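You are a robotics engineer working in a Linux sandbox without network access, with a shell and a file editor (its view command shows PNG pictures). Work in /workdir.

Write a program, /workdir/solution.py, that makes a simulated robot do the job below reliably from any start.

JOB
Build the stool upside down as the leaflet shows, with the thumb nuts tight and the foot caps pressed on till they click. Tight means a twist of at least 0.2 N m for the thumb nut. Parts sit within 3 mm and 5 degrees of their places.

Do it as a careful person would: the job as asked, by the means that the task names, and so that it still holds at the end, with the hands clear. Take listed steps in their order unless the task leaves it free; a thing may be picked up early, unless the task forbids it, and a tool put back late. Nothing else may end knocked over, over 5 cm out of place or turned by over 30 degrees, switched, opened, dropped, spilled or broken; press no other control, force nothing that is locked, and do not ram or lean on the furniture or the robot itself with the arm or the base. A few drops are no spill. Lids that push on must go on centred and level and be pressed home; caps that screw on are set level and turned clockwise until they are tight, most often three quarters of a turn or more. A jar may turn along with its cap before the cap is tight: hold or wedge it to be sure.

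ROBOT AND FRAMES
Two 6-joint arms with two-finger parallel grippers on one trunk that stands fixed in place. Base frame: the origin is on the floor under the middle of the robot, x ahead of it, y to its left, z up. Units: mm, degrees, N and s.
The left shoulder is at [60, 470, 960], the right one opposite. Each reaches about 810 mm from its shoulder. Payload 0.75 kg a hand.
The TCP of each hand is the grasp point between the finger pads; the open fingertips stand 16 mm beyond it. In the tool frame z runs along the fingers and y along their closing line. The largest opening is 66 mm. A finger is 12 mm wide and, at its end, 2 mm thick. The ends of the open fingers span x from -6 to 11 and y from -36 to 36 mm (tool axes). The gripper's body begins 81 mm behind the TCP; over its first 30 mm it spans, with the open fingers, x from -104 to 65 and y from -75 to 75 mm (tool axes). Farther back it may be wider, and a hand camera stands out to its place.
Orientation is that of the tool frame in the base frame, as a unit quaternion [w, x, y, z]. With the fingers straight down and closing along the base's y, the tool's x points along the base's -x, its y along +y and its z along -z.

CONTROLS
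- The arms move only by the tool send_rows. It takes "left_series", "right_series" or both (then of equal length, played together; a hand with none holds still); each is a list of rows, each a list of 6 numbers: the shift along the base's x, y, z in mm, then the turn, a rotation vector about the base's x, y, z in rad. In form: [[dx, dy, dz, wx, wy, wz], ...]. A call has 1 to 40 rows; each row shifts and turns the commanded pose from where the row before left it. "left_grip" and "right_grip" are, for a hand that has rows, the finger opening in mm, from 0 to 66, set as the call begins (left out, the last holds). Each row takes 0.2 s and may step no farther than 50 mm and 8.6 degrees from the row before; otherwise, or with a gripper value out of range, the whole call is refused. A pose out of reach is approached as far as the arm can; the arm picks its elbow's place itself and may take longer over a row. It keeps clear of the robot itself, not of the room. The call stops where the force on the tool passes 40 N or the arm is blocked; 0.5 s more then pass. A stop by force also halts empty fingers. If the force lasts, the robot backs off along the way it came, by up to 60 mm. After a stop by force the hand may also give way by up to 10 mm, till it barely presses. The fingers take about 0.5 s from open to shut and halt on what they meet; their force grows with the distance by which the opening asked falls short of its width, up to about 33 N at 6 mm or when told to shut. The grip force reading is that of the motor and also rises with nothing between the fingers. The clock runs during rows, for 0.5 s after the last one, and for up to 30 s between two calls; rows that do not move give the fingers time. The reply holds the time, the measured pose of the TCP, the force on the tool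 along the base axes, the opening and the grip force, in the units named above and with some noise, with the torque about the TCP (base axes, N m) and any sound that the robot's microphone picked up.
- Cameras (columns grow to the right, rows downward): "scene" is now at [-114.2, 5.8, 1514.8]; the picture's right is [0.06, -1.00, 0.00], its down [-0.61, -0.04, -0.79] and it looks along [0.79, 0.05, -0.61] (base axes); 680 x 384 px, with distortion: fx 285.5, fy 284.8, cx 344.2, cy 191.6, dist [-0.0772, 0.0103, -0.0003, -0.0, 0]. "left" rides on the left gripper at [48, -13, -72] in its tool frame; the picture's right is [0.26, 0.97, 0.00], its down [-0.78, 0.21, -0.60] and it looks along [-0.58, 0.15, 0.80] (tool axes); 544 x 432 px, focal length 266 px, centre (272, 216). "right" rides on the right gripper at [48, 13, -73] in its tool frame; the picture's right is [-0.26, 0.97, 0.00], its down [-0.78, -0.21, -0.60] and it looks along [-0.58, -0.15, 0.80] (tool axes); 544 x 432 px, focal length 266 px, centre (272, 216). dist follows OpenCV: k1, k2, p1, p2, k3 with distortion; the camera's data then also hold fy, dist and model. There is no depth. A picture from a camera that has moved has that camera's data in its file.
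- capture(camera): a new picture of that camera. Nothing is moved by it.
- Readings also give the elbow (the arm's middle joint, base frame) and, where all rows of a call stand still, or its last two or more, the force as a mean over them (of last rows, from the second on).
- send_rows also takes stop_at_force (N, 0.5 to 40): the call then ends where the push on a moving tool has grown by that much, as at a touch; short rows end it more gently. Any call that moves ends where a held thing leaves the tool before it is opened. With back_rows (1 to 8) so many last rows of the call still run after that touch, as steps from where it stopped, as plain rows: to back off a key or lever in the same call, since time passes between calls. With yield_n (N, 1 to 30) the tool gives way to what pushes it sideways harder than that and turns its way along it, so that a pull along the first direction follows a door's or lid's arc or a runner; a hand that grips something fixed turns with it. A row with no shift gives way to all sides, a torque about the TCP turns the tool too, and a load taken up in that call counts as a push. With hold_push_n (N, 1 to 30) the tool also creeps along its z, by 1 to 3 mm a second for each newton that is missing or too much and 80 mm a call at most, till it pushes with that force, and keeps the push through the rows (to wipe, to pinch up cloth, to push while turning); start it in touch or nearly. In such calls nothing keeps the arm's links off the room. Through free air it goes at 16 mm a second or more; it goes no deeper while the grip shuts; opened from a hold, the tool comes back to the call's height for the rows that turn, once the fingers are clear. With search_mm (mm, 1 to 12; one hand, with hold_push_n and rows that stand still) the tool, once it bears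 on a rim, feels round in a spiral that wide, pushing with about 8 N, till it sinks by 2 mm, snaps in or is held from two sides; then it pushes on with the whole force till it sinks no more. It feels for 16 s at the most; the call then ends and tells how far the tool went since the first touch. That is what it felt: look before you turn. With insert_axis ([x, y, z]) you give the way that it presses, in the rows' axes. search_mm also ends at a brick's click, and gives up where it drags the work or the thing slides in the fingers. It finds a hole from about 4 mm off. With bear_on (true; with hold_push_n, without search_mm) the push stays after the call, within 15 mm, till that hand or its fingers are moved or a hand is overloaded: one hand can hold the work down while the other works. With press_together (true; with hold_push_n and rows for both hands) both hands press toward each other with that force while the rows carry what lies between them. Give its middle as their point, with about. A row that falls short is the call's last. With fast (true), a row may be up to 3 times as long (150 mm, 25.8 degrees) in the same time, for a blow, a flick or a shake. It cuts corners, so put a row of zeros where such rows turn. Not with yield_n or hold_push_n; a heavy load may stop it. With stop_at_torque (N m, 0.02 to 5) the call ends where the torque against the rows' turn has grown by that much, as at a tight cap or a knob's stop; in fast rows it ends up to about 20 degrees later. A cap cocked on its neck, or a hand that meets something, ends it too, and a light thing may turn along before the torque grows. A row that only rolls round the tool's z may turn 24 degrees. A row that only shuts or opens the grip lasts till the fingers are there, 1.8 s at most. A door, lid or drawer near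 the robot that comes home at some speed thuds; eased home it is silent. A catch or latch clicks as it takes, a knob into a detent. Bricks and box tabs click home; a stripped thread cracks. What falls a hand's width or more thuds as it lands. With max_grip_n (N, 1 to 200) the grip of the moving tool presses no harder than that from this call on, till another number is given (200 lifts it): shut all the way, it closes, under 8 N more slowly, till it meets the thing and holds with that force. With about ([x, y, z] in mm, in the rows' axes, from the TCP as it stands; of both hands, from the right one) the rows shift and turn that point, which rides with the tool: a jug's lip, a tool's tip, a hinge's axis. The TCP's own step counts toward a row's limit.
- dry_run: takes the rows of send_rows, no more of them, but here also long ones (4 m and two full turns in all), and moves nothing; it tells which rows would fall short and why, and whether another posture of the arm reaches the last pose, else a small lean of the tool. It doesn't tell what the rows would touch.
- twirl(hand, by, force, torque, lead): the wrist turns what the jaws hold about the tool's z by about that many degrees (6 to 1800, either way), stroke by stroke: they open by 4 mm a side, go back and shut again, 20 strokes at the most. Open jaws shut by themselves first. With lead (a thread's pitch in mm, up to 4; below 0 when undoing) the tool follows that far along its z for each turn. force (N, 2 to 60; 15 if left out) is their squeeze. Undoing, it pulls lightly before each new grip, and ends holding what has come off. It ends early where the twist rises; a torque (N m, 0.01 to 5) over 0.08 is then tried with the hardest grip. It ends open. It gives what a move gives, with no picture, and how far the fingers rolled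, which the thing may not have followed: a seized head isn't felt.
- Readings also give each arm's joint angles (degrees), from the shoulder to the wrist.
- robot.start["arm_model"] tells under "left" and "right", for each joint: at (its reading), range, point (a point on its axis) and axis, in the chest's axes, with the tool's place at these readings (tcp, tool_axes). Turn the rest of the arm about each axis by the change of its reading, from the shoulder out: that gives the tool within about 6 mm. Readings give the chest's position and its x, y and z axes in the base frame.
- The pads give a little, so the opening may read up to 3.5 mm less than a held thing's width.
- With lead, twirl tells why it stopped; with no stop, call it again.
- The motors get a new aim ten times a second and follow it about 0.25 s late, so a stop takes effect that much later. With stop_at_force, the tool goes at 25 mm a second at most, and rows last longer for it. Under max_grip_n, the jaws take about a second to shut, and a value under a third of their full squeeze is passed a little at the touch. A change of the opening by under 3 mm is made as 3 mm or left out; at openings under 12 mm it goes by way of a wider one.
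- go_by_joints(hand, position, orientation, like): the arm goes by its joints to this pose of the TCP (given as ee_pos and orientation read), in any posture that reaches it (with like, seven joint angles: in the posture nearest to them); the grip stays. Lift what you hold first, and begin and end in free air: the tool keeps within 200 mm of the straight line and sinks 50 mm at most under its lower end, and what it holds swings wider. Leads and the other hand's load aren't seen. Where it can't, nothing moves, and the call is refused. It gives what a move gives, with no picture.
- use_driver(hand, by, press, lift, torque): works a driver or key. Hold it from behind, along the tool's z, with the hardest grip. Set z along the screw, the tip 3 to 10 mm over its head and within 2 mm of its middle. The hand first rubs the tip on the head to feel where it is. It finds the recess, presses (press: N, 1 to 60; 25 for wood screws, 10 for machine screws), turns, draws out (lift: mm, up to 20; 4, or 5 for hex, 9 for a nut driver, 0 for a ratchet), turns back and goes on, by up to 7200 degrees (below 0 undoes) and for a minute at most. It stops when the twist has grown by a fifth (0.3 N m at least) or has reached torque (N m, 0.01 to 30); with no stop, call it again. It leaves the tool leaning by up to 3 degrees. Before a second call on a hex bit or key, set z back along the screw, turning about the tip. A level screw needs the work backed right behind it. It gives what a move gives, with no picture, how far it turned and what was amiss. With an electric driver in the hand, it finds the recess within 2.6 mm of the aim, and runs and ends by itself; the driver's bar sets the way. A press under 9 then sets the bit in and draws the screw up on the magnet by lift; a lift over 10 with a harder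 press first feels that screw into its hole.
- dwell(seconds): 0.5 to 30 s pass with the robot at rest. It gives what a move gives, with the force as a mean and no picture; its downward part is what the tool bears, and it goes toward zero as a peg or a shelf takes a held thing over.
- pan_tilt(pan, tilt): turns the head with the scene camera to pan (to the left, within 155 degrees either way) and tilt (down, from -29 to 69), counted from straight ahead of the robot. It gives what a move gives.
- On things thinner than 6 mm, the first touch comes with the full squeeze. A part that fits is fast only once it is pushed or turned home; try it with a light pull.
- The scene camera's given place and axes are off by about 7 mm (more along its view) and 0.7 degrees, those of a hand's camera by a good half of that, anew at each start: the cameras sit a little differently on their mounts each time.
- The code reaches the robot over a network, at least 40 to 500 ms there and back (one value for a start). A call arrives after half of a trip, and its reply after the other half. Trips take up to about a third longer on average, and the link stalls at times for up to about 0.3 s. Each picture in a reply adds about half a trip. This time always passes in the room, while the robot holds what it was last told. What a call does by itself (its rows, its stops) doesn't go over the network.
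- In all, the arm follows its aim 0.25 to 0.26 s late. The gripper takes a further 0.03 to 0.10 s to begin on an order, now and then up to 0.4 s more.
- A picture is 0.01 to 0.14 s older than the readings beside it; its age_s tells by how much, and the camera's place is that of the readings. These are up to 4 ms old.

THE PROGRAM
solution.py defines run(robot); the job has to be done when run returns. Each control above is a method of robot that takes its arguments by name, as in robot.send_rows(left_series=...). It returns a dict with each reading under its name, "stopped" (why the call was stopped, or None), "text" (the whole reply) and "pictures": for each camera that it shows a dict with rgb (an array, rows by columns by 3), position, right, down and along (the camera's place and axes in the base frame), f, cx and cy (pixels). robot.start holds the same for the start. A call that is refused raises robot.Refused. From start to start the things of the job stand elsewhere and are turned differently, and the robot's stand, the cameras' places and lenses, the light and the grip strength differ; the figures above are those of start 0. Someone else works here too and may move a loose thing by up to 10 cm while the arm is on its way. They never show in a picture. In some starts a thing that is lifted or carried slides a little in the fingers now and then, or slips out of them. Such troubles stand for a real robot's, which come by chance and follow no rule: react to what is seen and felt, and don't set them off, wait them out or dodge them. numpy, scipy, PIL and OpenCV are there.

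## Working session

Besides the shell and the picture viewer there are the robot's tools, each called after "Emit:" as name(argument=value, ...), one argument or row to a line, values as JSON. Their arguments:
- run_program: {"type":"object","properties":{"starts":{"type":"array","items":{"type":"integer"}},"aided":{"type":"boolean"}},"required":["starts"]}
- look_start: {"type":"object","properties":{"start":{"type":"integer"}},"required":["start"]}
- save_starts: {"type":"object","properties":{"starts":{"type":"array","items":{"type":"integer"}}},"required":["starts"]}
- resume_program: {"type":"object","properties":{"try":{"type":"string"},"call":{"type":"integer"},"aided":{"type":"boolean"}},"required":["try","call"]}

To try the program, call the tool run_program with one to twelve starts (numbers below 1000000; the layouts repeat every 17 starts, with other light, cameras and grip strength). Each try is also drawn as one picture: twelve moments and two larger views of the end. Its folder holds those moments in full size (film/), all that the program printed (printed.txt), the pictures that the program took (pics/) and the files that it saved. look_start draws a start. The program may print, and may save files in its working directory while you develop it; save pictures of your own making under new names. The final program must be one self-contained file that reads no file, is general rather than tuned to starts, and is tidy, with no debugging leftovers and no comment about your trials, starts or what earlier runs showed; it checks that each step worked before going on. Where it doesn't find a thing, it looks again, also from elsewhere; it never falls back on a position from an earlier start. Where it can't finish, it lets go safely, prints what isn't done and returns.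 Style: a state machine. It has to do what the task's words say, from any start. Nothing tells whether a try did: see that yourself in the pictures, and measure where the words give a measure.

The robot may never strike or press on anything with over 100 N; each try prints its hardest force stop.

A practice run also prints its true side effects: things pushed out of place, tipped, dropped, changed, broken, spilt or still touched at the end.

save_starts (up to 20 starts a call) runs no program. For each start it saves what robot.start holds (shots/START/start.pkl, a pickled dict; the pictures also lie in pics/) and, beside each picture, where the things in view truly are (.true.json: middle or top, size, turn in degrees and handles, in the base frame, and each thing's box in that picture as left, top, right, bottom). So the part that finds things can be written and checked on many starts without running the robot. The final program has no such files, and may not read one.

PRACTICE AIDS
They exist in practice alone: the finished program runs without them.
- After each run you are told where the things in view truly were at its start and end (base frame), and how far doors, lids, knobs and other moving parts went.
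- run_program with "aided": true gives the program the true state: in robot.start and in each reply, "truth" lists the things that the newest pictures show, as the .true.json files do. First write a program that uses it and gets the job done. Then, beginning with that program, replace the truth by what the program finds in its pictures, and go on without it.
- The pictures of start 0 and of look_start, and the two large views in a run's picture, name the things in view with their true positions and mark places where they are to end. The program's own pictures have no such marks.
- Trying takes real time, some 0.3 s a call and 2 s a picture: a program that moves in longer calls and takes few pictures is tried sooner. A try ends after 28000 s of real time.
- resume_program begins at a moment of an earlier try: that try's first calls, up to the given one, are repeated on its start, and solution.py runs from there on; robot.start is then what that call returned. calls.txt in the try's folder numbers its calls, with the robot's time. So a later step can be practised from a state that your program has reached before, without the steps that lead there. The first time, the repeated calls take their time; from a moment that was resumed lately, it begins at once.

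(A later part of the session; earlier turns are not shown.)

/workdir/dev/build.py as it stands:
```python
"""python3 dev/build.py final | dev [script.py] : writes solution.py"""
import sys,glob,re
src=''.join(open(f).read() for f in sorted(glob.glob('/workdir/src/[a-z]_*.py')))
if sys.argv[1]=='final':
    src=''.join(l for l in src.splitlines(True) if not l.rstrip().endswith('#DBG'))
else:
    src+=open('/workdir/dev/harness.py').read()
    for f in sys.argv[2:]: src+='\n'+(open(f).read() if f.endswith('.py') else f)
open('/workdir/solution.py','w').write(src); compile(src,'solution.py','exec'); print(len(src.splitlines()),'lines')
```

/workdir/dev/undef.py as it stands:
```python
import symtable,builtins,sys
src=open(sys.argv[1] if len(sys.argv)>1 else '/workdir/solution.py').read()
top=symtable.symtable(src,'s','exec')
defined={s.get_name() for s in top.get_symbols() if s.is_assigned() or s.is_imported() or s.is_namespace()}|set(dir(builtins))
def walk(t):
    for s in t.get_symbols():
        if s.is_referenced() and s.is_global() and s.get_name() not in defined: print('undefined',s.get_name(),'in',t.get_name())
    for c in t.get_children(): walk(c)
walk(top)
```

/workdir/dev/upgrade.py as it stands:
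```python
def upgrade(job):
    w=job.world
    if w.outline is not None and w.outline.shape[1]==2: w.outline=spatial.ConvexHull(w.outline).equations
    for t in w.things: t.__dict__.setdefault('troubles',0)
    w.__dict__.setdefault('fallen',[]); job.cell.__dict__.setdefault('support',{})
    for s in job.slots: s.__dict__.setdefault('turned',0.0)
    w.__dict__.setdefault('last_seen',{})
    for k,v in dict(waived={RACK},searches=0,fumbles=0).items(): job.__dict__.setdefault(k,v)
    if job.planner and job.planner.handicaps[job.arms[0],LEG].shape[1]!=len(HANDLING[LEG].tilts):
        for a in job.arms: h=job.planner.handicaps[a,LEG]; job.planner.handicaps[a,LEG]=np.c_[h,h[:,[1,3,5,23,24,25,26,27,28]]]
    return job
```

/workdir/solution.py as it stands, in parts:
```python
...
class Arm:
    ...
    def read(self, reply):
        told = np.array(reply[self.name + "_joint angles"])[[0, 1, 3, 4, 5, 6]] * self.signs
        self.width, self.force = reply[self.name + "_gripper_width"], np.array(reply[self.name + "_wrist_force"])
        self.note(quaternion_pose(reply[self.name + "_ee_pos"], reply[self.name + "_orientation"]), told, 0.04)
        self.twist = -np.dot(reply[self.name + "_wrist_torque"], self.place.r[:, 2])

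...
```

```bash
cd /workdir; cat src/l_job.py
```

```text
# ---------------------------------------------------------------- the job

SURVEY_VIEWS = [(290, 130, 1020, -15, 0), (420, 240, 1000, -30, 10), (430, 470, 1000, 15, 0), (290, 440, 1020, -15, 0)]
HOLD, AXIS = Pose(None, GRIP), Pose(None, GRIP * (0.5, 0, 1))
TIGHT, NUT_TRAVEL, THREAD_PITCH = 0.23, 6.0, 1.0
LEAST_TURNS, MOST_TURNS = 360 * NUT_TRAVEL / THREAD_PITCH * np.array([1.05, 1.5])
SEATED = spread((0.5, 0.5, 0.1), 0.03, 0.3)
MOST_UPSETS, MOST_MOVES, MOST_SEARCHES, MOST_PULLS, MOST_STROKES = 30, 80, 20, 14, 70
DITHER = np.array([(0, 0, 0), (0, 0, 0), (1, 0, 0), (-0.5, 0.9, 0), (-0.5, -0.9, 0)])


class State(enum.Enum):
    SURVEY, CHOOSE, SEARCH, RECOVER, DRAW_SEAT, PICK, SET_DOWN, FIT, CHECK, TIGHTEN, PRESS, REGROUP, DONE, GIVE_UP = range(14)


class Slot:
    """A place on the stool that wants a part."""

    def __init__(self, kind, x, y, z, yaw=0.0):
        self.kind, self.pose = kind, Pose.flat(x, y, z, yaw)
        self.thing, self.fast, self.turned, self.twist = None, kind not in (NUT, CAP), 0.0, 0.0

    def holds(self, thing, seat):
        """Whether the thing sits here as it should; a nut or a cap may still have some way to go."""
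        off = (seat.place * self.pose).inv * thing.place
        aside, most_lean = (4.5, 7) if self.kind is CAP else (2.6, {WASHER: 6, NUT: 7}.get(self.kind, 2))
        return (thing.kind is self.kind and np.linalg.norm(off.t[:2]) < aside and off.lean < most_lean
                and -2.5 < off.t[2] < {NUT: NUT_TRAVEL + 4.5, CAP: 12}.get(self.kind, 1.8)
                and (not self.kind.period or abs(wrap(off.yaw, self.kind.period)) < (8 if self.kind is CAP else 2.5)))

    def seated(self, pose):
        """The pose of a part that is seen at this pose and lies flat here; a leg has no play."""
        return self.pose if self.kind is LEG else Pose.flat(*pose.t[:2], self.pose.t[2], pose.yaw)


def stool_slots(grain):
    """The leaflet's steps in their order. The straps run along the wood's grain."""
    strap, washer, nut = np.cumsum([SEAT_TOP + PLATE_TOP, STRAP_TOP, WASHER_TOP])
    return [*(Slot(LEG, *corner * POST_AT, SEAT_TOP, 90 * k) for k, corner in enumerate(CORNERS)),
            *(Slot(STRAP, 0, at, strap) if grain > 0 else Slot(STRAP, at, 0, strap, 90) for at in (-STUD_AT, STUD_AT)),
            *(Slot(WASHER, *corner * STUD_AT, washer) for corner in CORNERS),
            *(Slot(NUT, *corner * STUD_AT, nut) for corner in CORNERS),
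            *(Slot(CAP, *corner * POST_AT, SEAT_TOP + POST_TOP - CAP_DEPTH) for corner in CORNERS)]


class Joint:
    """A held part and its place on the seat or on a leg, both measured at the mouth of the part's hole."""

    def __init__(self, move, world):
        self.thing, self.mouth = move.thing, Pose(None, PLATE_HOLE * (move.thing.kind is LEG))
        self.base, self.local = world.seat, move.slot.pose * Pose(about(2, move.turn))
        if move.thing.kind is CAP:
            self.base = min(world.of(LEG), key=lambda leg: np.linalg.norm((leg.place.t - move.goal.t)[:2]))
            self.local = Pose.flat(0, 0, POST_TOP - CAP_DEPTH, 90 * round((move.goal.yaw - self.base.place.yaw) / 90))
            world.belief.loosen(self.base, spread((0.3, 0.3, 0.1), 0.03))

    @property
    def place(self):
        return self.base.place * self.local

    @property
    def frame(self):
        return self.thing.pose * self.mouth

    @property
    def miss(self):
        return (self.thing.place * self.mouth).t - self.goal(0).t

    @property
    def lean(self):
        return (self.place.inv * self.thing.place).lean

    def goal(self, height):
        return (self.place * self.mouth).shifted(height * Z)

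    def tool(self, height):
        return self.goal(height) * self.frame.inv


def clearance(thing, level):
    return thing.place(thing.kind.hull)[:, 2].min() - level


class Job:
    """The state machine: each state does one thing, checks it and names the next state."""

    def __init__(self, robot):
        self.cell = Cell(robot)
        self.world, self.belief, self.arms = self.cell.world, self.cell.belief, self.cell.arms
        self.planner = self.move = self.slot = None
        self.slots, self.waived = [], {RACK}
        self.upsets = self.moves = self.searches = self.pulls = self.fumbles = 0
        self.state = State.SURVEY

    def run(self):
        while self.state not in (State.DONE, State.GIVE_UP):
            save_state(self, self.state.name)  #DBG
            try:
                self.state = getattr(self, self.state.name.lower())()
            except Exception as upset:
                dbg("UPSET", self.state.name, repr(upset), "" if isinstance(upset, Upset) else "BUG " + __import__("traceback").format_exc())  #DBG
                print("Setback in %s: %s." % (self.state.name, upset))
                self.upsets += 1
                if self.move:
                    self.move.thing.troubles += not isinstance(upset, NoWay)
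                    self.planner.shun(self.move, self.state is State.PICK)
                self.state = State.REGROUP if self.upsets < MOST_UPSETS + 5 else State.GIVE_UP
        self.finish()

    # states

    def survey(self):
        cell = self.cell
        for arm in self.arms:
            arm.find_mount(Picture(cell.robot.start["pictures"][arm.name]))
            cell.aim_anew(arm, arm.q + (0, -2, 0, 0, 2, 0))
        for arm in self.arms:
            cell.park(arm)
        cell.overlook()
        for arm, (x, y, z, yaw, tilt) in itertools.product(self.arms, SURVEY_VIEWS):
            cell.travel(arm, Pose(about(2, yaw * arm.side) @ about(1, -tilt) @ DOWN, (x, y * arm.side, z)))
            cell.look(arm, 620)
        if self.world.seat is None:
            raise Upset("the seat is not in sight")
        self.planner, self.slots = Planner(self.world, self.arms, cell.robot.start), stool_slots(self.world.grain)
        return State.CHOOSE

    def choose(self):
        world, self.move, self.fumbles = self.world, None, 0
        for slot, thing in itertools.product(self.slots, world.things):
            if slot.thing is None and thing.loose and slot.holds(thing, world.seat):
                slot.thing, thing.loose = thing, False
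                if slot.fast:
                    self.belief.hand_over(thing, world.seat, slot.seated(world.seat.place.inv * thing.place), SEATED)
        if self.moves > MOST_MOVES or self.upsets > MOST_UPSETS or self.searches > MOST_SEARCHES:
            return State.GIVE_UP
        for thing in world.things:
            if thing.loose and thing is not world.seat and thing.troubles > 1:
                world.lose(thing)
        if world.fallen:
            return State.RECOVER
        for thing in world.things:
            if thing.loose and (thing.tipped if thing.kind.small else thing.kind is LEG and thing.place.lean > 40):
                self.move = self.planner.righting(thing) if thing.kind.small else self.planner.raising(thing)
                return State.PICK
        self.slot = next((slot for slot in self.slots if slot.thing and not slot.fast), None)
        if self.slot:
            return State.TIGHTEN if self.slot.kind is NUT else State.PRESS
        kind = next((slot.kind for slot in self.slots if slot.thing is None), None)
        if kind is None:
            return State.DONE
        things, slots = [t for t in world.of(kind) if t.loose], [s for s in self.slots if s.kind is kind and s.thing is None]
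        astray = [t for t in things if world.astray(t)]
        if not things or not astray and set(world.short_of()) - self.waived:
            return State.SEARCH
        if self.pulls < MOST_PULLS and not any(slot.thing for slot in self.slots) and self.planner.reach(np.zeros(3)) > WORK_REACH:
            return State.DRAW_SEAT
        for thing in self.planner.shut_in(slots) if kind is LEG and not astray else ():
            self.move = self.planner.to_spot(thing, keep_out=lambda p, room: self.planner.swept_gap(p[None], np.zeros(3)) < room + 70)
            if self.move.cost < WORST_COST / 2:
                return State.PICK
        self.move = self.planner.next_move(astray or things, slots)
        return State.PICK

    def search(self):
        """Looks for what is wanting from the head, then more closely wherever there is a hint of it."""
        world, eyes = self.world, []
        self.searches += 1
        for point in world.hints(self._overlook()):
            if set(world.short_of()) - {RACK}:
                self._look_at(point, eyes)
        for kind in world.short_of():
            if kind in HANDLING and (kind not in self.waived or not any(t.loose for t in world.of(kind))):
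                world.miss(kind)
        return State.CHOOSE

    def recover(self):
        """Finds a part that has fallen: near its last place, in the head's picture, then all over the table.
        If it is nowhere to be seen, the work goes on till it is needed."""
        world, thing, tried, eyes = self.world, self.world.fallen[0], [], []
        kind, near, distance = thing.kind, thing.place.t, 240 if thing.kind.small else 380
        for point in [near, None, *self._sweep(near, 130)] if kind.small else [None, near, *self._sweep(near, 260)]:
            if len(world.of(kind)) >= STOCK[kind]:
                break
            picture = self._overlook() if point is None else self._look_at(point, eyes, distance=distance, sought=thing)
            traces = sorted(world.traces(picture, kind), key=lambda p: np.linalg.norm(p - near))[:5] if picture else []
            if point is None and kind.paint == "black":
                traces += [p + kind.blot_height * Z for p in world.dark_spots(picture)[:3]]
            dbg("  traces", *traces)  #DBG
            for trace in traces:
                if all(np.linalg.norm(trace - other) > 20 for other in tried):
                    tried.append(trace)
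                    if self._examine(thing, trace):
                        return State.CHOOSE
        world.fallen.remove(thing)
        if len(world.of(kind)) < STOCK[kind]:
            if kind in self.waived:
                return State.GIVE_UP
            self.waived.add(kind)
        return State.CHOOSE

    def draw_seat(self):
        """Draws the seat nearer by a stud, a little at a time and by the stud that keeps it from turning."""
        cell, seat, planner = self.cell, self.world.seat, self.planner
        shift, in_the_way = planner.seat_shift()
        if in_the_way and planner.reach(np.zeros(3)) < WORK_REACH + 8:
            shift, in_the_way = np.zeros(3), []
        in_the_way = [t for t in self.world.of(LEG) if self.world.astray(t)] + in_the_way
        dbg("  seat at", seat.place.t, "%.1f" % seat.place.yaw, "reach %.0f" % planner.reach(np.zeros(3)), "shift", shift, [t.kind.name for t in in_the_way])  #DBG
        if in_the_way:
            self.move = planner.to_spot(in_the_way[0], keep_out=lambda p, room: planner.swept_gap(p[None], 1.2 * shift) < room + 25)
            return State.PICK
        if not shift.any():
            self.pulls = MOST_PULLS
            return State.CHOOSE
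        self.pulls += 1
        levers = STUDS @ seat.place.r.T
        turned = wrap(seat.place.yaw, 90)
        leading = np.argsort(-levers @ shift)[:2]
        stud = STUDS[min(leading, key=lambda k: np.cross(levers[k], shift)[2] * turned)]
        self.move = planner.pinch(stud)
        arm, handling = self.move.arm, HANDLING[SEAT]
        self._close_in(self.move)
        if abs(arm.width - handling.width) > 2.5:
            raise Upset("missed the stud")
        before, way, length = arm.place, unit(shift), min(np.linalg.norm(shift), 22 + 5 * abs(turned), 42)
        cell.line(arm, before.shifted(way * (1.25 * length + 5)), 6, free=False)
        for _ in range(2):
            short = length - (arm.place(GRIP) - before(GRIP)) @ way
            if short > 4:
                cell.nudge(arm, way * min(short, 12), free=False)
        cell.aim_anew(arm)
        moved = (arm.place(GRIP) - before(GRIP)) * (1, 1, 0)
        spin = np.cross(seat.place.r @ stud, moved)[2] / 22000
        seat.pose = seat.pose.nudged(np.r_[moved - np.cross(spin * Z, seat.place.r @ stud), 0, 0, spin])
        self.belief.loosen(seat, spread((2, 2, 0), 0, 3), seat.pose(stud))
        self._withdraw(arm, handling)
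        cell.look(arm)
        return State.CHOOSE

    def pick(self):
        cell, move = self.cell, self.move
        if move.cost > WORST_COST:
            for thing in [move.thing, *self.world.of(RACK) * (move.thing.kind is WASHER)]:
                self.world.forget(thing)
            self.world.miss(move.thing.kind)
            raise NoWay("there is no way to take the %s as it seems to lie" % move.thing.kind.name)
        arm, thing, handling = move.arm, move.thing, HANDLING[move.thing.kind]
        dbg("PICK", thing.kind.name, thing.place.t, arm.name, "cost %.1f" % move.cost, "tilt %.0f" % (180 - move.grasp.lean), "to", move.goal.t, "slot" if move.slot else "spot")  #DBG
        self.moves += 1
        self._close_in(move)
        if abs(arm.width - handling.width) > (8 if thing.kind is LEG and (move.slides or move.tips) else 2.5):
            self.belief.loosen(thing, spread((3, 3, 0.5), 0, 5))
            raise Upset("missed the " + thing.kind.name)
        pose = arm.place.inv * thing.place
        if thing.kind is CAP:
            pose = pose * Pose(about(2, wrap(heading(pose.r[1]), 90)))
        pose = pose.shifted(-Y * pose(move.grasp(GRIP) * (thing.kind is LEG, thing.kind is LEG, 1))[1])
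        self.belief.hand_over(thing, arm, pose, spread((1, 0.3, 1), 1.5), GRIP)
        thing.loose, arm.held = False, thing
        arm.load, arm.load_at = handling.weight, pose(handling.centre)
        if move.slides:
            cell.slide(arm, move.goal)
        elif move.tips and thing.kind is LEG:
            self._raise_leg(move)
        else:
            lifted = thing.place.levelled(thing.kind.middle * (1, 1, 0)) if thing.tipped and not move.tips else thing.place
            cell.line(arm, lifted.shifted((handling.entry + 22) * Z) * pose.inv, 10)
            self._look_at_held(arm)
        return State.FIT if move.slot else State.SET_DOWN

    def set_down(self):
        cell, move = self.cell, self.move
        arm, thing = move.arm, move.thing
        level = move.goal(thing.kind.hull)[:, 2].min()
        if not move.slides and (move.tips or np.linalg.norm((thing.place.t - move.goal.t)[:2]) > 4):
            cell.travel(arm, move.goal.shifted(28 * Z) * (move.grasp if move.tips else thing.pose.inv))
        cell.look(arm)
        goal = thing.place.shifted(-clearance(thing, level) * Z) if move.tips else Pose.flat(*thing.place.t[:2], level, thing.place.yaw)
        with contextlib.suppress(Upset):
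            if clearance(thing, level) > 8:
                cell.line(arm, goal.shifted(6 * Z) * thing.pose.inv, 8)
            if clearance(thing, level) > 1.5:
                cell.lower(arm, thing.pose, goal, 2.5 * (thing.kind is not LEG))
        held = abs(arm.width - HANDLING[thing.kind].width) < 4
< truncated lines 288-382 >
...lse 0
            if misses > 2:
                slot.thing, slot.turned = None, 0.0
                self.world.lose(nut)
                raise Upset("lost hold of the nut")
            if misses:
                continue
            nut.pose = nut.pose.shifted(-np.clip(THREAD_PITCH * turned / 360, 0, height()) * Z)
            slot.turned += turned * math.cos(math.radians(tilt))
            if not firm and not stopped and slot.turned < LEAST_TURNS - 300:
                free_twists.append(arm.twist)
            twist = TIGHT if stopped else arm.twist - np.median(free_twists)
            resisted = max(resisted + (1 if twist > TIGHT / 2 else -1), 0)
            slot.twist = max(slot.twist, twist) if resisted else 0.0
            slot.fast = firm and (resisted > 4 and slot.turned > LEAST_TURNS or slot.turned > MOST_TURNS)
            if slot.fast:
                cell.grip(arm, handling.opening)
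                cell.aim_anew(arm)
                self._withdraw(arm, handling)
                return State.CHOOSE
        raise Upset("the nut does not come tight")

    def press(self):
        """Presses a cap that has not clicked from above, with the shut fingers."""
        cell, slot, seat = self.cell, self.slot, self.world.seat
        cap, tips = slot.thing, Pose(None, GRIP + 2.3 * Z)
        self.move = self.planner.pinch(seat.place.inv(cap.place((0, 0, CAP_TOP + 12))))
        arm = self.move.arm

        def goal(height):
            return Pose(seat.place.r @ self.move.grasp.r, cap.place((0, 0, CAP_TOP)) + height * Z)

        cell.travel(arm, goal(40) * tips.inv, 0)
        cell.look(arm)
        cell.line(arm, goal(8) * tips.inv, 10)
        cell.look(arm)
        cell.settle(arm, tips, goal(5), spread(1.5, 3, 10))
        cell.lower(arm, tips, goal(0), 2.5)
        clicked = self._press_home(arm, tips.t)
        cell.aim_anew(arm)
        self._rise(arm, 45)
        self.belief.loosen(cap, spread((0.3, 0.3, 3), 2))
        cell.look(arm)
        slot.fast = clicked or (seat.place.inv * cap.place).t[2] < slot.pose.t[2] + 1
        if not slot.fast:
            raise Upset("the cap does not click")
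        return State.CHOOSE

    def regroup(self):
        """After an upset: puts down what is held, or takes the empty hand out of the way."""
        cell = self.cell
        for arm in self.arms:
            thing = arm.held
            if thing and abs(arm.width - HANDLING[thing.kind].width) < 7:
                self.fumbles += 1
                cell.look(arm)
                if self.fumbles > 2:
                    self._leave_below(arm)
                    return State.CHOOSE
                self.move = self.planner.put_away(arm)
                low = clearance(thing, self.world.table.place.t[2]) < STUD_TOP + 5
                if low and np.linalg.norm((self.move.goal.t - thing.place.t)[:2]) > 4:
                    self._rise(arm, HANDLING[thing.kind].entry + 10)
                return State.SET_DOWN
            if thing:
                self.world.lose(thing)
                arm.held, arm.load = None, 0.0
            if not arm.parked:
                cell.aim_anew(arm)
                cell.grip(arm, max(arm.width + 12, 32) if arm.width < 30 else arm.width)
                self._rise(arm, 45)
                cell.look(arm)
        return State.CHOOSE if self.planner else State.SURVEY

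    def finish(self):
        for arm in self.arms:
            with contextlib.suppress(Upset, self.cell.robot.Refused):
                if arm.held:
                    self._leave_below(arm)
                self.cell.park(arm)
        undone = [slot.kind.name for slot in self.slots if not (slot.thing and slot.fast)] if self.slots else ["everything"]
        twists = ", ".join("%.2f" % slot.twist for slot in self.slots if slot.kind is NUT)
        print("Not done: %s." % ", ".join(undone) if undone else "The stool is built. The nuts bore %s N m." % twists)

    # parts of states

    def _rise(self, arm, height):
        for shift in (height * Z, -height * arm.place.r[:, 2]):
            with contextlib.suppress(Upset):
                return self.cell.line(arm, arm.place.shifted(shift), 10, free=False)

    def _leave_below(self, arm):
        """Lowers what the arm holds till it rests on something, and lets go."""
        thing = arm.held
        with contextlib.suppress(Upset):
            for _ in range(3):
                self.cell.lower(arm, thing.pose, thing.place.shifted(-clearance(thing, self.world.table.place.t[2]) * Z), 1.5)
        self._let_go(arm)
        self.world.lose(thing)
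        self._withdraw(arm, HANDLING[thing.kind])

    def _sweep(self, near, step):
        """Points all over the table, the nearest to this one first."""
        points = grid(range(290, 900, step), range(-650, 651, step), [TABLE_Z])
        points = sorted(points[self.world.inside_table(points) > 0], key=lambda p: np.linalg.norm(p - near))
        return [np.r_[p[:2], self.world.level(p) + 8] for p in points]

    def _overlook(self):
        for arm in self.arms:
            self.cell.park(arm)
        return self.cell.overlook()

    def _look_at(self, point, eyes, **options):
        """Takes a hand's camera to look at a point, away from where eyes have been. Returns the picture, if there is a way."""
        view = self.planner.view(point, eyes, **options)
        eyes.append(view.goal(view.arm.camera.pose.t))
        with contextlib.suppress(NoWay):
            if view.cost < 25:
                self.cell.travel(view.arm, view.goal, 66)
                self.cell.look(view.arm, 480)
                return self.cell.picture
        return None

    def _examine(self, thing, point):
        """Looks at what may be a fallen part from three sides. Tells whether it is."""
        pictures, eyes = [], []
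        while len(pictures) < 3 and len(eyes) < 2 + 2 * bool(pictures):
            thing.pose = Pose(None, point)
            picture = self._look_at(point, eyes, distance=170 if thing.kind.small else 330, aslant=True, sought=thing)
            traces = self.world.traces(picture, thing.kind) if picture else []
            traces = [p for p in traces if np.linalg.norm(p - point) < 24 + thing.kind.radius]
            if traces:
                point = point + (min(traces, key=lambda p: np.linalg.norm(p - point)) - point) / (1 + len(pictures))
                pictures.append(picture)
        save_views(self, thing, pictures, point)  #DBG
        return len(pictures) > 1 and self.world.find_fallen(pictures, thing, point)

    def _make_sure_of_stool(self, arm):
        """Looks for the stool from the head if the hand's last picture did not show it where it is thought to be."""
        if self.world.stool_support(self.cell.support) < 0.42:
            self.belief.loosen(self.world.seat, spread((6, 6, 0), 0, 2))
            self.cell.overlook()
            from_head = self.world.stool_support(self.cell.support)
            if self.world.stool_support(self.cell.look(arm, wary=True)) < (SEAT.least_support if from_head > 0.5 else 0.42):
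                raise Upset("the stool is not where it was")

    def _close_in(self, move):
        """Brings the open fingers round the thing, looking on the way, and shuts them."""
        cell, arm, thing, kind, handling = self.cell, move.arm, move.thing, move.thing.kind, HANDLING[move.thing.kind]
        planned, flat = thing.place, kind in (WASHER, STRAP) and self.world.lies_flat(thing)
        grasp, frame, felt = move.grasp, HOLD, flat or kind is WASHER and thing.tipped
        if flat:
            frame = Pose(None, GRIP + (np.clip(-12 * grasp.r[2, 0], -3.5, 3.5), 0, 2.3))
            grasp = Pose(grasp.r, grasp(GRIP) * (1, 1, 0)) * frame.inv

        def tool(back):
            r = turn(thing.place.minus(planned)[5] * Z) @ planned.r @ grasp.r
            return Pose(r, thing.place(grasp(frame.t))) * Pose(None, -frame.t - back * Z)

        cell.travel(arm, tool(handling.standoff), handling.opening)
        self.belief.loosen(thing, spread((1.5, 1.5, 0.1), 0, 1.5 if kind.period else 0))
        for back in (0.4 * handling.standoff, 4 if felt else 0):
            support = cell.look(arm).get(thing, 0)
            off = thing.place.minus(planned)
            if thing not in self.world.things or thing.kind is not kind or np.linalg.norm(off[:3]) > 14 or abs(off[5]) > 0.25:
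                self.move = None
                raise Upset("the %s is not where it was" % kind.name)
            if support < kind.least_support:
                self.belief.loosen(thing, spread((4, 4, 0.5), 0, 5))
                raise Upset("the %s is not seen clearly" % kind.name)
            cell.line(arm, tool(back), 12)
        cell.look(arm)
        across = 0.7 if kind is WASHER else 1.0
        tolerance = spread((across, across, 1.5 if felt else across), 1.5, 1 if kind.period else 5)
        cell.settle(arm, frame, tool(3 if felt else 0) * frame, tolerance)
        if felt:
            cell.lower(arm, frame, tool(0) * frame, 2.0 * flat)
        relief = -arm.pent_up((arm.place * frame).t)[2] - 3 if flat else 4 * arm.bears
        if relief > 1.5:
            cell.nudge(arm, relief * Z, free=False)
        cell.grip(arm, 0)
        dbg("  gripped", kind.name, arm.width, D((arm.place * frame).minus(tool(0) * frame)))  #DBG

    def _raise_leg(self, move):
        """Lifts a toppled leg by its post till it hangs, and chooses where to stand it."""
        arm, leg = move.arm, move.thing
        held_at = move.grasp(GRIP)
        self.cell.line(arm, arm.place.shifted(move.goal(held_at) - arm.place(GRIP)), 10, free=False)
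        hanging = move.goal.shifted(arm.place(GRIP) - move.goal(held_at))
        self.belief.hand_over(leg, arm, arm.place.inv * hanging, spread((2, 0.3, 2), 5), GRIP)
        arm.load_at = leg.pose(HANDLING[LEG].centre)
        self.cell.aim_anew(arm)
        self.cell.look(arm)
        self.move = self.planner.put_away(arm)
        self.move.tips = True

    def _hover(self, joint):
        """Lines the held part up just over its stud or post."""
        arm, kind, entry = self.move.arm, joint.thing.kind, HANDLING[joint.thing.kind].entry
        self._look_at_held(arm, wary=True)
        self._make_sure_of_stool(arm)
        self.cell.line(arm, joint.tool(entry + 7), 8)
        self._look_at_held(arm, wary=True)
        tolerance = spread((2, 2, 3), 2 if kind in (WASHER, NUT) else 0.8, 0.6 if kind.period else 9)
        self.cell.settle(arm, joint.frame, joint.goal(entry + 6), tolerance, 3)
        if self._look_at_held(arm) < kind.least_support:
            raise Upset("the %s is not seen clearly in the hand" % kind.name)

    def _put_on(self, joint, aside):
        """Feels the part onto its stud or post and takes it down. Tells whether it got there."""
        cell, arm, kind, handling = self.cell, self.move.arm, joint.thing.kind, HANDLING[joint.thing.kind]
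        entered = cell.feel_in(arm, joint.frame, joint.goal(handling.entry - 0.5).shifted(aside), 2.0 if kind is NUT else 2.8)
        cell.heard = ""
        if kind is CAP or kind is NUT and not entered:
            entered = cell.search_in(arm, 20 if kind is CAP else 6)
        if cell.heard_click():
            self.move.slot.fast = True
            return True
        if entered:
            self._look_at_held(arm)
        dbg("  entered", entered, joint.miss, "%.1f" % joint.lean)  #DBG
        if not entered or joint.miss[2] > handling.entry - 1.5 or np.linalg.norm(joint.miss[:2]) > 3.5:
            return kind is NUT and self._start_thread(arm)
        if kind is CAP:
            self.move.slot.fast = joint.miss[2] < 10 and self._press_home(arm, joint.thing.pose((0, 0, CAP_TOP / 2)))
            return joint.miss[2] < 10
        rest, press = {LEG: (0, 4), STRAP: (0, 2.5), WASHER: (3.5, 0), NUT: (NUT_TRAVEL - 1.5, 2.5)}[kind]
        with contextlib.suppress(Upset):
            cell.lower(arm, joint.frame, joint.goal(rest), press)
            if kind.small and joint.miss[2] > rest + 3 and not arm.bears:
                cell.aim_anew(arm)
                cell.lower(arm, joint.frame, joint.goal(rest), press)
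        if kind is NUT:
            return self._start_thread(arm)
        support = self._look_at_held(arm)
        dbg("  down", joint.miss, "%.1f" % joint.lean, support)  #DBG
        if kind is WASHER:
            return joint.miss[2] < 8.5 and (support > 0.4 or aside.any())
        return joint.miss[2] < 4.5 and joint.lean < 4

    def _start_thread(self, arm):
        """Turns the nut a little and pulls at it lightly. Tells whether the thread holds it."""
        self._roll(arm, FIRST_TURN, 0)
        self.cell.aim_anew(arm)
        before = arm.place(GRIP)
        self.cell.line(arm, arm.place.shifted(11 * Z), 6, free=False)
        dbg("  pulled", arm.place(GRIP) - before, arm.force)  #DBG
        return arm.place(GRIP)[2] - before[2] < 4.5

    def _look_at_held(self, arm, wary=False):
        """Makes sure that the thing is still well held. Returns its support in the picture."""
        thing, handling = arm.held, HANDLING[arm.held.kind]
        if abs(arm.width - handling.width) > 4:
            raise Upset("dropped the " + thing.kind.name)
        support = self.cell.look(arm, wary=wary).get(thing, 1.0)
        slip = self.move.grasp * thing.pose
        if np.linalg.norm(slip.inv(self.move.grasp(GRIP)) - self.move.grasp(GRIP)) > handling.most_slip or slip.lean > 14:
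            raise Upset("the %s has slipped in the fingers" % thing.kind.name)
        return support

    def _let_go(self, arm):
        thing, arm.held, arm.load = arm.held, None, 0.0
        self.cell.aim_anew(arm)
        self.cell.grip(arm, HANDLING[thing.kind].opening)

    def _withdraw(self, arm, handling):
        if arm.width < handling.opening - 3:
            self.cell.grip(arm, handling.opening)
        self.cell.line(arm, arm.place * Pose(None, -handling.standoff * Z), 14)

    def _press_home(self, arm, point):
        """Presses ever harder till the cap clicks. Tells whether it did."""
        self.cell.heard = ""
        for force in (12, 18, 24, 30):
            self.cell.push(arm, point, force)
            dbg("  pushed", force, arm.force, arm.place(point), self.cell.heard)  #DBG
            if self.cell.heard_click():
                return True
        return False

    def _roll(self, arm, angle, grip, pace=22, **options):
        """Sets the fingers, then rolls the hand. Returns how far it rolled, and whether the twist stopped it."""
        axis, count, before = Links(arm.shoulder, arm.aim).tool.r[:, 2], int(abs(angle) / pace) + 1, arm.q[5]
        arm.aim = arm.aim + (0, 0, 0, 0, 0, angle)
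        rows = [[0.0] * 6] * 3 + [[0, 0, 0, *(axis * math.radians(angle / count)).tolist()]] * count
        reply = self.cell.play(arm, rows, grip, **options)
        return arm.q[5] - before, "torque" in (reply["stopped"] or "")


def run(robot):
    robot = Tap(robot)  #DBG
    if RESUME: return resume(robot)  #DBG
    Job(robot).run()
```

```bash
cd /workdir; cat src/h_world.py; cat runs/045_start277/printed.txt | tail -20
```

```text
# ---------------------------------------------------------------- the things on the table

STOCK = {SEAT: 1, RACK: 1, LEG: 4, STRAP: 2, NUT: 4, CAP: 4, WASHER: 4}
WORK_AREA = np.array([215.0, 950, -720, 720])
RESTING, ASKEW = spread((5, 5, 0.15), 0.1, 4), spread((5, 5, 4), 5, 5)


def overlap(area, centre, reach):
    return np.clip(np.repeat(centre[:2], 2) + reach * np.array([-1, 1, -1, 1]), np.repeat(area[::2], 2), np.repeat(area[1::2], 2))


class World:
    """Keeps track of the things from picture to picture."""

    def __init__(self):
        self.belief = Belief()
        self.table = Thing(Pose(None, (0, 0, TABLE_Z)))
        self.belief.add(self.table, spread((0, 0, 3), 0))
        self.things, self.fallen, self.outline, self.grain = [], [], None, 0.0
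        self.last_seen = {}

    @property
    def seat(self):
        return next(iter(self.of(SEAT)), None)

    def of(self, kind):
        return [t for t in self.things if t.kind is kind]

    def short_of(self):
        return [kind for kind, count in STOCK.items() if sum(t.kind is kind for t in self.things + self.fallen) < count]

    def add(self, kind, place, sigmas):
        thing = Thing(place, None, kind)
        self.belief.add(thing, np.zeros(6))
        self.things.append(thing)
        self.lay(thing, place, sigmas)
        return thing

    def lay(self, thing, place, sigmas):
        bearer = self.seat if thing.kind is not SEAT and self.over_seat(place(thing.kind.middle)) else self.table
        self.belief.hand_over(thing, bearer, bearer.place.inv * place, sigmas)

    def forget(self, thing):
        self.last_seen[thing.kind] = thing.place(thing.kind.middle)
        self.things = [t for t in self.things if t is not thing and t.bearer is not thing]

    def lose(self, thing):
        self.forget(thing)
        self.miss(thing.kind)

    def miss(self, kind):
        """Notes that a thing of this kind lies somewhere about the place where one was last seen, any way up."""
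        near = self.last_seen.get(kind, self.seat.place.t)
        self.fallen.append(Thing(Pose(None, (*near[:2], self.level(near) + kind.blot_height)), None, kind))

    def over_seat(self, points):
        return self.seat is not None and abs(self.seat.place.inv(points)[..., :2]).max(-1) < SEAT_HALF

    def inside_table(self, points):
        """How far these points lie within the table's edge."""
        return -np.max(points[..., :2] @ self.outline[:, :2].T + self.outline[:, 2], -1)

    def lies_flat(self, thing):
        """Whether it lies on a surface, not on a peg."""
        return (thing.bearer is not self.table or thing.pose.t[2] < PEG_TOP / 2) and not thing.tipped

    def astray(self, thing):
        """Whether a leg or a strap has come to lie on something where it is in the way."""
        return not thing.kind.small and (thing.tipped or thing.bearer is self.seat or thing.kind is LEG and thing.pose.t[2] > 4)

    def level(self, point):
        """The height of the table or the seat below this point."""
        return self.table.place.t[2] + SEAT_TOP * self.over_seat(point)

    def ground(self, kind, point):
        """How high above the table a thing of this kind lies at this point."""
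        if kind is not SEAT and self.over_seat(point):
            return SEAT_TOP
        if kind is WASHER and any(np.all(abs(t.place.inv(point)[:2]) < (100, 18)) for t in self.of(RACK)):
            return PEG_TOP
        if kind is STRAP and (len(self.of(REST)) < 2 or any(np.linalg.norm((t.place.t - point)[:2]) < 35 for t in self.of(REST))):
            return REST_TOP
        return 0.0

    def in_view(self, picture, thing):
        """The share of the thing that nothing hides."""
        points = thing.place(thing.kind.inside)
        shown = picture.shows(picture.project(points))
        for other in self.things:
            if other is not thing:
                for part in other.shape[:4]:
                    if isinstance(part, Solid):
                        shown &= ~part.hides(other.place.inv(points), other.place.inv(picture.pose.t))
        return shown.mean()

    def study(self, picture, camera, reach, wary=False):
        """Learns from a picture where the things within reach are, and which have gone or come. Returns their support.
        If wary, it allows for the stool having been dragged a little."""
        near = [t for t in self.things if t.shape and np.linalg.norm(t.place.t - picture.pose.t) < reach + 150 * (t.kind is SEAT)]
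        near = [t for t in near if picture.shows(picture.project(t.place(t.kind.inside)), -40).any()]
        self._take_bearings(picture, camera, near)
        if wary:
            self._follow_stool(picture, camera, [t for t in near if t is self.seat or t.bearer is self.seat and not t.loose])
        support = self.belief.fit(picture, camera, near, near)
        for strap in [t for t in support if t.kind is STRAP and (t.loose or t.bearer is camera.bearer)]:
            support.update(self._follow_strap(picture, camera, strap, support[strap], near))
        parts = [t for t in support if t is self.seat or t.bearer is self.seat and not t.loose]
        if len(parts) > 1 and self.stool_support(support) < 0.45 and self._doubt(camera) < 1.0:
            support.update(self._find_stool(picture, camera, parts, near))
        sure = any(s >= t.kind.least_support for t, s in support.items()) or self._doubt(camera) < 1.0
        if sure:
            anew = [t for t in near if t.loose and not t.tipped and self._review(picture, t, support.get(t))]
            anew += self._discover(picture, reach)
            support.update(self.belief.fit(picture, camera, anew, near + anew))
        if support.get(self.seat, 0) > SEAT.least_support and not any(t.bearer is self.seat for t in self.of(LEG)):
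            self.grain += grain(picture, self.seat.place)
        return support

    def find_in_hand(self, picture, arm, play, support):
        """Looks for a held thing where it may have slid or swung in the fingers. Returns its support."""
        thing, grip = arm.held, arm.place * Pose(None, GRIP)
        up = max([*thing.pose.r.T, *-thing.pose.r.T], key=grip.r[2].dot)
        axes = np.array([up, unit(np.cross(Y, up)), Y])

        def moves(tries):
            return grip * Pose(turn(np.radians(tries[:, 2:] @ axes[1:]))) * Pose(None, tries[:, :2] @ axes[:2]) * grip.inv

        swing = 25 if thing.kind in (LEG, STRAP) else 12
        place = hunt(picture, [thing], moves, (-play[0], -play[1], -4, -swing), (2, play[1], 4, swing)) * thing.place
        place, better, _ = fit_alone([picture], thing.kind, place, spread((2, 0.12, 2), 3), (), grip)
        dbg("  in hand", "%.2f -> %.2f" % (support, better), D((arm.place.inv * place).minus(thing.pose)))  #DBG
        if better < max(support + 0.15, 0.53):
            return support
        self.belief.hand_over(thing, arm, arm.place.inv * place, spread((1, 0.3, 1), 1.5), GRIP)
        return self.belief.fit(picture, arm.camera, [thing], [thing]).get(thing, 0.0)

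    def stool_support(self, support):
        return max((s for t, s in support.items() if t is self.seat or t.bearer is self.seat and not t.loose), default=0.0)

    def _follow_stool(self, picture, camera, parts):
        """Shifts the stool if its outlines suit the picture clearly better a little way off."""
        tries, pivot = grid(range(-12, 13, 2), range(-12, 13, 2), (-2, 0, 2)), Pose(None, camera.bearer.place(GRIP))
        moves = pivot * Pose(about(2, tries[:, 2]), tries * (1, 1, 0)) * pivot.inv
        score = sum((contrast(picture, t.kind, t.place, moves * t.place, 5) for t in parts), np.zeros(len(tries)))
        best, staying = np.argmax(score), score[np.linalg.norm(tries, axis=1) < 2.1].max()
        dbg("  wary", tries[best], "%.0f %.0f" % (score[best], staying))  #DBG
        if score[best] > 1.08 * staying + 2:
            self.seat.pose = self.table.place.inv * moves[best] * self.seat.place
            self.belief.loosen(self.seat, spread((1.5, 1.5, 0), 0, 1.2), self.table.place.inv(pivot.t))

    def _follow_strap(self, picture, camera, strap, support, near):
        """Fits a strap anew if it is seen from close by to lie farther along its length. Returns its support then."""
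        close = support > STRAP.least_support and np.linalg.norm(strap.place.t - picture.pose.t) < 240
        slide = strap_slide(picture, strap.place) if close else 0
        if not slide:
            return {}
        dbg("  strap slid", slide, strap_slide.last)  #DBG
        strap.pose = strap.pose * Pose(None, slide * X)
        self.belief.loosen(strap, spread(0.4 + 1.5 * abs(strap.pose.r[:, 0]), 0.8))
        return self.belief.fit(picture, camera, [strap], near)

    def washer_shows(self, picture, place):
        """Whether the picture shows a washer that lies flat round the stud at this place."""
        strap = min(self.of(STRAP), key=lambda t: np.linalg.norm(t.place.t - place.t))
        dbg("  washer contrast %.2f" % washer_contrast(picture, place.t, strap.place.yaw, self.seat.place))  #DBG
        return washer_contrast(picture, place.t, strap.place.yaw, self.seat.place) > 0.38

    def _find_stool(self, picture, camera, parts, near):
        """Looks for the stool where it may have been dragged to. Returns the support of the things if it is found."""
        seat, before, middle = self.seat, self.seat.pose, Pose(None, self.seat.place.t)

        def moves(tries):
            return middle * Pose(about(2, tries[:, 2]), tries * (1, 1, 0)) * middle.inv

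        seat.pose = self.table.place.inv * hunt(picture, parts, moves, (-22, -22, -6), (22, 22, 6)) * seat.place
        self.belief.loosen(seat, spread((1.5, 1.5, 0), 0, 0.7))
        support = self.belief.fit(picture, camera, parts, near, 0.52)
        dbg("  stool", D(seat.pose.minus(before)), " ".join("%s %.2f" % (t.kind.name[:4], s) for t, s in support.items()))  #DBG
        if self.stool_support(support) < 0.52:
            seat.pose = before
            return {}
        return {**support, **self.belief.fit(picture, camera, [t for t in near if t not in parts], near)}

    def _doubt(self, camera):
        """By how many degrees the camera may be turned from where it is thought to look."""
        rates = camera.rates(camera.place.t, len(self.belief.cov))[3:]
        return math.degrees(np.sqrt(np.trace(rates @ self.belief.cov @ rates.T)))

    def _take_bearings(self, picture, camera, things):
        doubt, marks = self._doubt(camera), [t for t in things if t.kind in (SEAT, LEG, STRAP, RACK) and t.loose]
        if doubt > 1.8 and marks:
            found, likely = coarse_turn(picture, marks, min(2.2 * doubt, 14))
            dbg("  bearings", "%.1f" % doubt, np.degrees(found), likely)  #DBG
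            if likely:
                self.belief.observe(camera.rates(camera.place.t, len(self.belief.cov))[3:], found, np.radians([1.0] * 3))
                picture.pose = camera.place

    def _review(self, picture, thing, support):
        """Looks for a thing that the picture does not bear out. Tells whether it was found elsewhere."""
        if thing not in self.things or self.in_view(picture, thing) < (0.25 if thing.kind is SEAT else 0.6):
            return False
        if not all(t.kind.small for t in self.fallen):
            return False
        others = [t for t in self.things if t is not thing and t.bearer is not thing and t.kind not in (SEAT, RACK, REST)]
        claim(picture, [t for t in others if t.kind.paint == thing.kind.paint or thing.kind.paint == "wood"])
        suits = likeness(picture, thing.kind, thing.place) / picture.shows(picture.project(thing.place(thing.kind.inside))).mean()
        claim(picture, others)
        support = support or 0.0
        fair = support >= thing.kind.least_support and (suits > 0.3 or thing.kind is SEAT)
        if fair and (support > 0.5 or thing.kind is SEAT):
            return self._sort_again(picture, thing, others)
        area = overlap(WORK_AREA, thing.place.t, 25 if fair else 130)
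        for kind, place, sigmas, better in self._sightings(picture, thing.kind, area, others):
            if better > (support + 0.12) * fair and (kind is thing.kind or np.linalg.norm(place.t - thing.place.t) < 12):
                turned_by = wrap(place.yaw - thing.place.yaw, kind.period) if kind.period else 0
                dbg("  found again", thing.kind.name, thing.place.t, "->", kind.name, place.t, "%.0f" % turned_by, support, "%.2f %.2f" % (suits, better))  #DBG
                thing.kind = kind
                self.lay(thing, Pose.flat(*place.t, thing.place.yaw + turned_by), sigmas)
                return True
        if suits < 0.25 and not fair and support < 0.5 and thing.kind is not SEAT:
            dbg("  gone", thing.kind.name, thing.place.t, support, "%.2f" % suits)  #DBG
            self.forget(thing)
        return False

    def _sort_again(self, picture, thing, others):
        """Tells nut from cap anew when this is the clearest view of it yet."""
        clarity = self._clarity(picture, thing.place)
        if thing.kind not in (NUT, CAP) or clarity < 1.1 * thing.clarity or self.in_view(picture, thing) < 1:
            return False
        thing.clarity = clarity
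        kind, place, _ = self._nut_or_cap(picture, thing.place, others)
        if kind is thing.kind and (kind is NUT or abs(wrap(place.yaw - thing.place.yaw, 90)) < 8):
            return False
        dbg("  sorted again", thing.kind.name, "->", kind.name, place.t)  #DBG
        thing.kind = kind
        self.lay(thing, place, RESTING)
        return True

    @staticmethod
    def _clarity(picture, place):
        sight = picture.pose.t - place.t
        return picture.f * sight[2] / (sight @ sight)

    @staticmethod
    def _nut_or_cap(picture, place, others):
        screens = [(t.shape, t.place) for t in others if np.linalg.norm(t.place.t - place.t) < 250]
        nut = fit_alone([picture], NUT, place, spread((5, 5, 0), 0), screens)
        starts = [Pose.flat(*place.t, place.yaw + yaw) for yaw in (0, 30, 60)]
        cap = max((fit_alone([picture], CAP, p, spread((5, 5, 0), 0, 15), screens) for p in starts), key=lambda fit: fit[2])
        dbg("  nut/cap", place.t, "clar %.2f hole %.2f nut %.2f %.2f cap %.2f %.2f" % (World._clarity(picture, place), hole_depth(picture, nut[0]), *nut[1:], *cap[1:]))  #DBG
        return (NUT, *nut[:2]) if hole_depth(picture, nut[0]) + nut[2] - cap[2] > 0.08 else (CAP, *cap[:2])

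    def _sightings(self, picture, kind, area, others):
        """Things of this kind that the picture shows in the area, besides the others: kind, place, spread and support."""
        levels = {0.0, self.ground(kind, np.r_[area[::2], 0]), *(self.ground(kind, t.place.t) for t in self.things)}
        least = 0.4 if kind is SEAT else 0.55
        hits = [p for level in levels for p in spot(picture, kind, area, self.table.place.t[2] + level, least)[:12]
                if self.ground(kind, p.t) == level and self.inside_table(p(kind.middle)) > 8]
        screens = [(t.shape, t.place) for t in others]
        for place in sorted(hits, key=lambda p: -likeness(picture, kind, p)):
            if likeness(picture, kind, place) < least:
                continue
            sort = kind
            if kind in (NUT, CAP):
                sort, place, support = self._nut_or_cap(picture, place, others)
            else:
                fits = [fit_alone([picture], kind, p, spread((5, 5, 0), 0, 8), screens) for p in look_alikes(kind, place)]
                place, support, _ = max(fits, key=lambda fit: fit[2])
            dbg("  sighting", sort.name, place.t, "sup %.2f like %.2f shine %.2f" % (support, likeness(picture, kind, place), shine(picture, kind, place)))  #DBG
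            if kind is SEAT or (support > 0.45 and self._shade_suits(picture, kind, place)):
                yield sort, place, ASKEW if kind is not SEAT and self.over_seat(place.t) else RESTING, support

    @staticmethod
    def _shade_suits(picture, kind, place):
        return {"black": shine(picture, kind, place) < -0.15, "steel": shine(picture, kind, place) > -0.2}.get(kind.paint, True)

    def _discover(self, picture, reach):
        """Adds the things that the picture shows and that are still wanting."""
        found, area = [], overlap(WORK_AREA, picture.pose.t, reach)
        for kind in dict.fromkeys(NUT if kind is CAP else kind for kind in self.short_of()):
            if kind.small and (picture.pose.t[2] > 1300 or self.fallen):
                continue
            others = [t for t in self.things if t.kind not in (SEAT, RACK, REST)]
            claim(picture, others)
            for sort, place, sigmas, _ in self._sightings(picture, kind, area, others):
                if np.linalg.norm(place.t - picture.pose.t) > reach or kind is NUT and self._taken(place.t):
                    continue
                thing = self.add(sort, place, sigmas)
                dbg("  new", sort.name, place.t, "%.0f" % place.yaw, "%.2f" % _)  #DBG
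                thing.clarity = self._clarity(picture, place)
                if sort is STRAP and len(self.of(REST)) < 2:
                    self.add(REST, place.shifted(-REST_TOP * Z), np.zeros(6))
                found.append(thing)
                others.append(thing)
                claim(picture, others)
                if kind is not NUT and kind not in self.short_of():
                    break
        return found

    def _taken(self, point):
        """Whether one of the larger things on the table stands at this point."""
        return any(np.all(abs(t.place.inv(point) - t.kind.middle)[:2] < (t.kind.corners.max(0) - t.kind.middle)[:2] + 6)
                   for t in self.things if t.kind in (REST, RACK, STRAP, LEG))

    def dark_spots(self, picture):
        """Where the head's picture shows something small and dark that nothing accounts for, the clearest first."""
        claim(picture, [t for t in self.things if t.kind is not SEAT])
        spots = [p for p in spot(picture, NUT, WORK_AREA, TABLE_Z, 0.1) if self.inside_table(p.t) > 8 and not self._taken(p.t)]
        merits = np.array([likeness(picture, NUT, p) - shine(picture, NUT, p) for p in spots])
        return [spots[k].t for k in np.argsort(-merits) if merits[k] > 0.7]

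    def hints(self, picture):
        """Where to look for what is wanting: at its last place, at dark spots, at things of which there are too many."""
        short, spots = self.short_of(), self.dark_spots(picture)
        doubted = [t for t in self.things if t.loose and len(self.of(t.kind)) > STOCK.get(t.kind, 9)]
        doubted += self.of(RACK) * (WASHER in short)
        last = [self.last_seen[kind] for kind in short if kind.small and kind in self.last_seen]
        return [*last, *spots[:6] * (NUT in short or CAP in short), *(t.place.t for t in sorted(doubted, key=lambda t: t.clarity))]

    def traces(self, picture, kind):
        """Where the picture shows something that may be a fallen part of this kind."""
        claim(picture, self.of(STRAP), 2)
        straps = picture.claimed > 0
        if kind is WASHER and straps.any():
            straps &= picture.grey < 1.5 * np.median(picture.grey[straps])
        claim(picture, [t for t in self.things if t.kind.paint in (kind.paint, "black", "steel") and t.kind is not STRAP], 2)
        picture.claimed[straps] = 1
        for box in SEAT.boxes[1:]:
            picture.cover(picture.claimed, self.seat.place(grid(*box)))
        floor = picture.on_level(np.indices(picture.size).T, self.table.place.t[2])
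        picture.claimed[~table_top(picture) & (self.inside_table(floor) < 25) & kind.small] = 1
        level = self.table.place.t[2] + kind.blot_height
        low, high = blots(picture, kind, level + 3), blots(picture, kind, level + SEAT_TOP + 5)
        points = np.vstack([low[~self.over_seat(low)], high[self.over_seat(high)]])
        return points[self.inside_table(points) > 5]

    def find_fallen(self, pictures, thing, near):
        """Works out from several pictures how a fallen part lies near this point. Tells whether it is there."""
        screens = [(t.shape, t.place) for t in self.things if np.linalg.norm(t.place.t - near) < 200 + thing.kind.radius]
        kind, floor = thing.kind, self.table.place.t[2]
        if kind.small:
            centre = centre_of_blot(pictures, kind, near)
            on_stud = np.linalg.norm((self.seat.place.inv(centre) - STUDS)[:, :2], axis=1).min() < 6
            kinds = [k for k in STOCK if k.small and k.paint == kind.paint and len(self.of(k)) < STOCK[k]] or [kind]
            rooms = [Room.of(self, thing), None][:1 + on_stud]
            options = [(*size_up(pictures, k, centre, screens, room), k) for k in kinds for room in rooms]
            closeness, support, place, kind = max(options, key=lambda option: option[0])
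        else:
            for picture in pictures:
                claim(picture, [t for t in self.things if t.kind.paint == kind.paint], 2)
            closeness, support, place = locate(pictures, kind, near, screens, floor, self.level(near))
            on_stud = False
        dbg("  sized up", kind.name, "%.2f %.2f lean %.0f" % (closeness, support, place.lean), place(kind.middle))  #DBG
        margin, least = (0.05, 0) if on_stud and kind is NUT else (0.14, 0.17)
        if support < kind.least_support + margin or closeness < least or place(kind.hull)[:, 2].min() < floor - 4:
            return False
        if on_stud and kind is WASHER and place.lean < 8 and self.of(STRAP) and not any(self.washer_shows(p, place) for p in pictures):
            return False
        for lost in [t for t in self.fallen if t.kind is kind][:1]:
            self.fallen.remove(lost)
        sigmas = spread(1.5, 4 if place.lean > 5 and kind.small else 1, 4)
        if kind.small and place.lean < 8 and abs(place.t[2] - self.level(place.t)) < 2.4:
            place, sigmas = Pose.flat(*place.t[:2], self.level(place.t), place.yaw), spread((3, 3, 0.5), 1, 4)
        self.add(kind, place, sigmas).clarity = np.inf
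        return thing not in self.fallen

    def chart(self, picture):
        """Takes the table's outline and the leaflet's place from a picture of the whole table."""
        self.outline = table_outline(picture)
        for place in spot(picture, LEAFLET, (450, 1000, -500, 500), TABLE_Z, 0.7)[:1]:
            self.add(LEAFLET, place, np.zeros(6))
Not done: nut, cap, cap, cap, cap.
```

```bash
cd /workdir; python3 dev/build.py final && python3 dev/undef.py; python3 dev/unused.py; cp solution.py /tmp/final_pre047.py; python3 dev/build.py dev; python3 -c "import ast;ast.parse(open('solution.py').read())"; grep -n "^STOP_AT\|^RESUME" solution.py
```

```text
3040 lines
once: ['__call__', '__getitem__', '__mul__', 'check', 'choose', 'draw_seat', 'pick', 'recover', 'regroup', 'search', 'set_down', 'survey', 'tighten']
attr never read: []
3154 lines
3092:RESUME=None; STOP_AT=None; EXTRA=lambda arm:""
```

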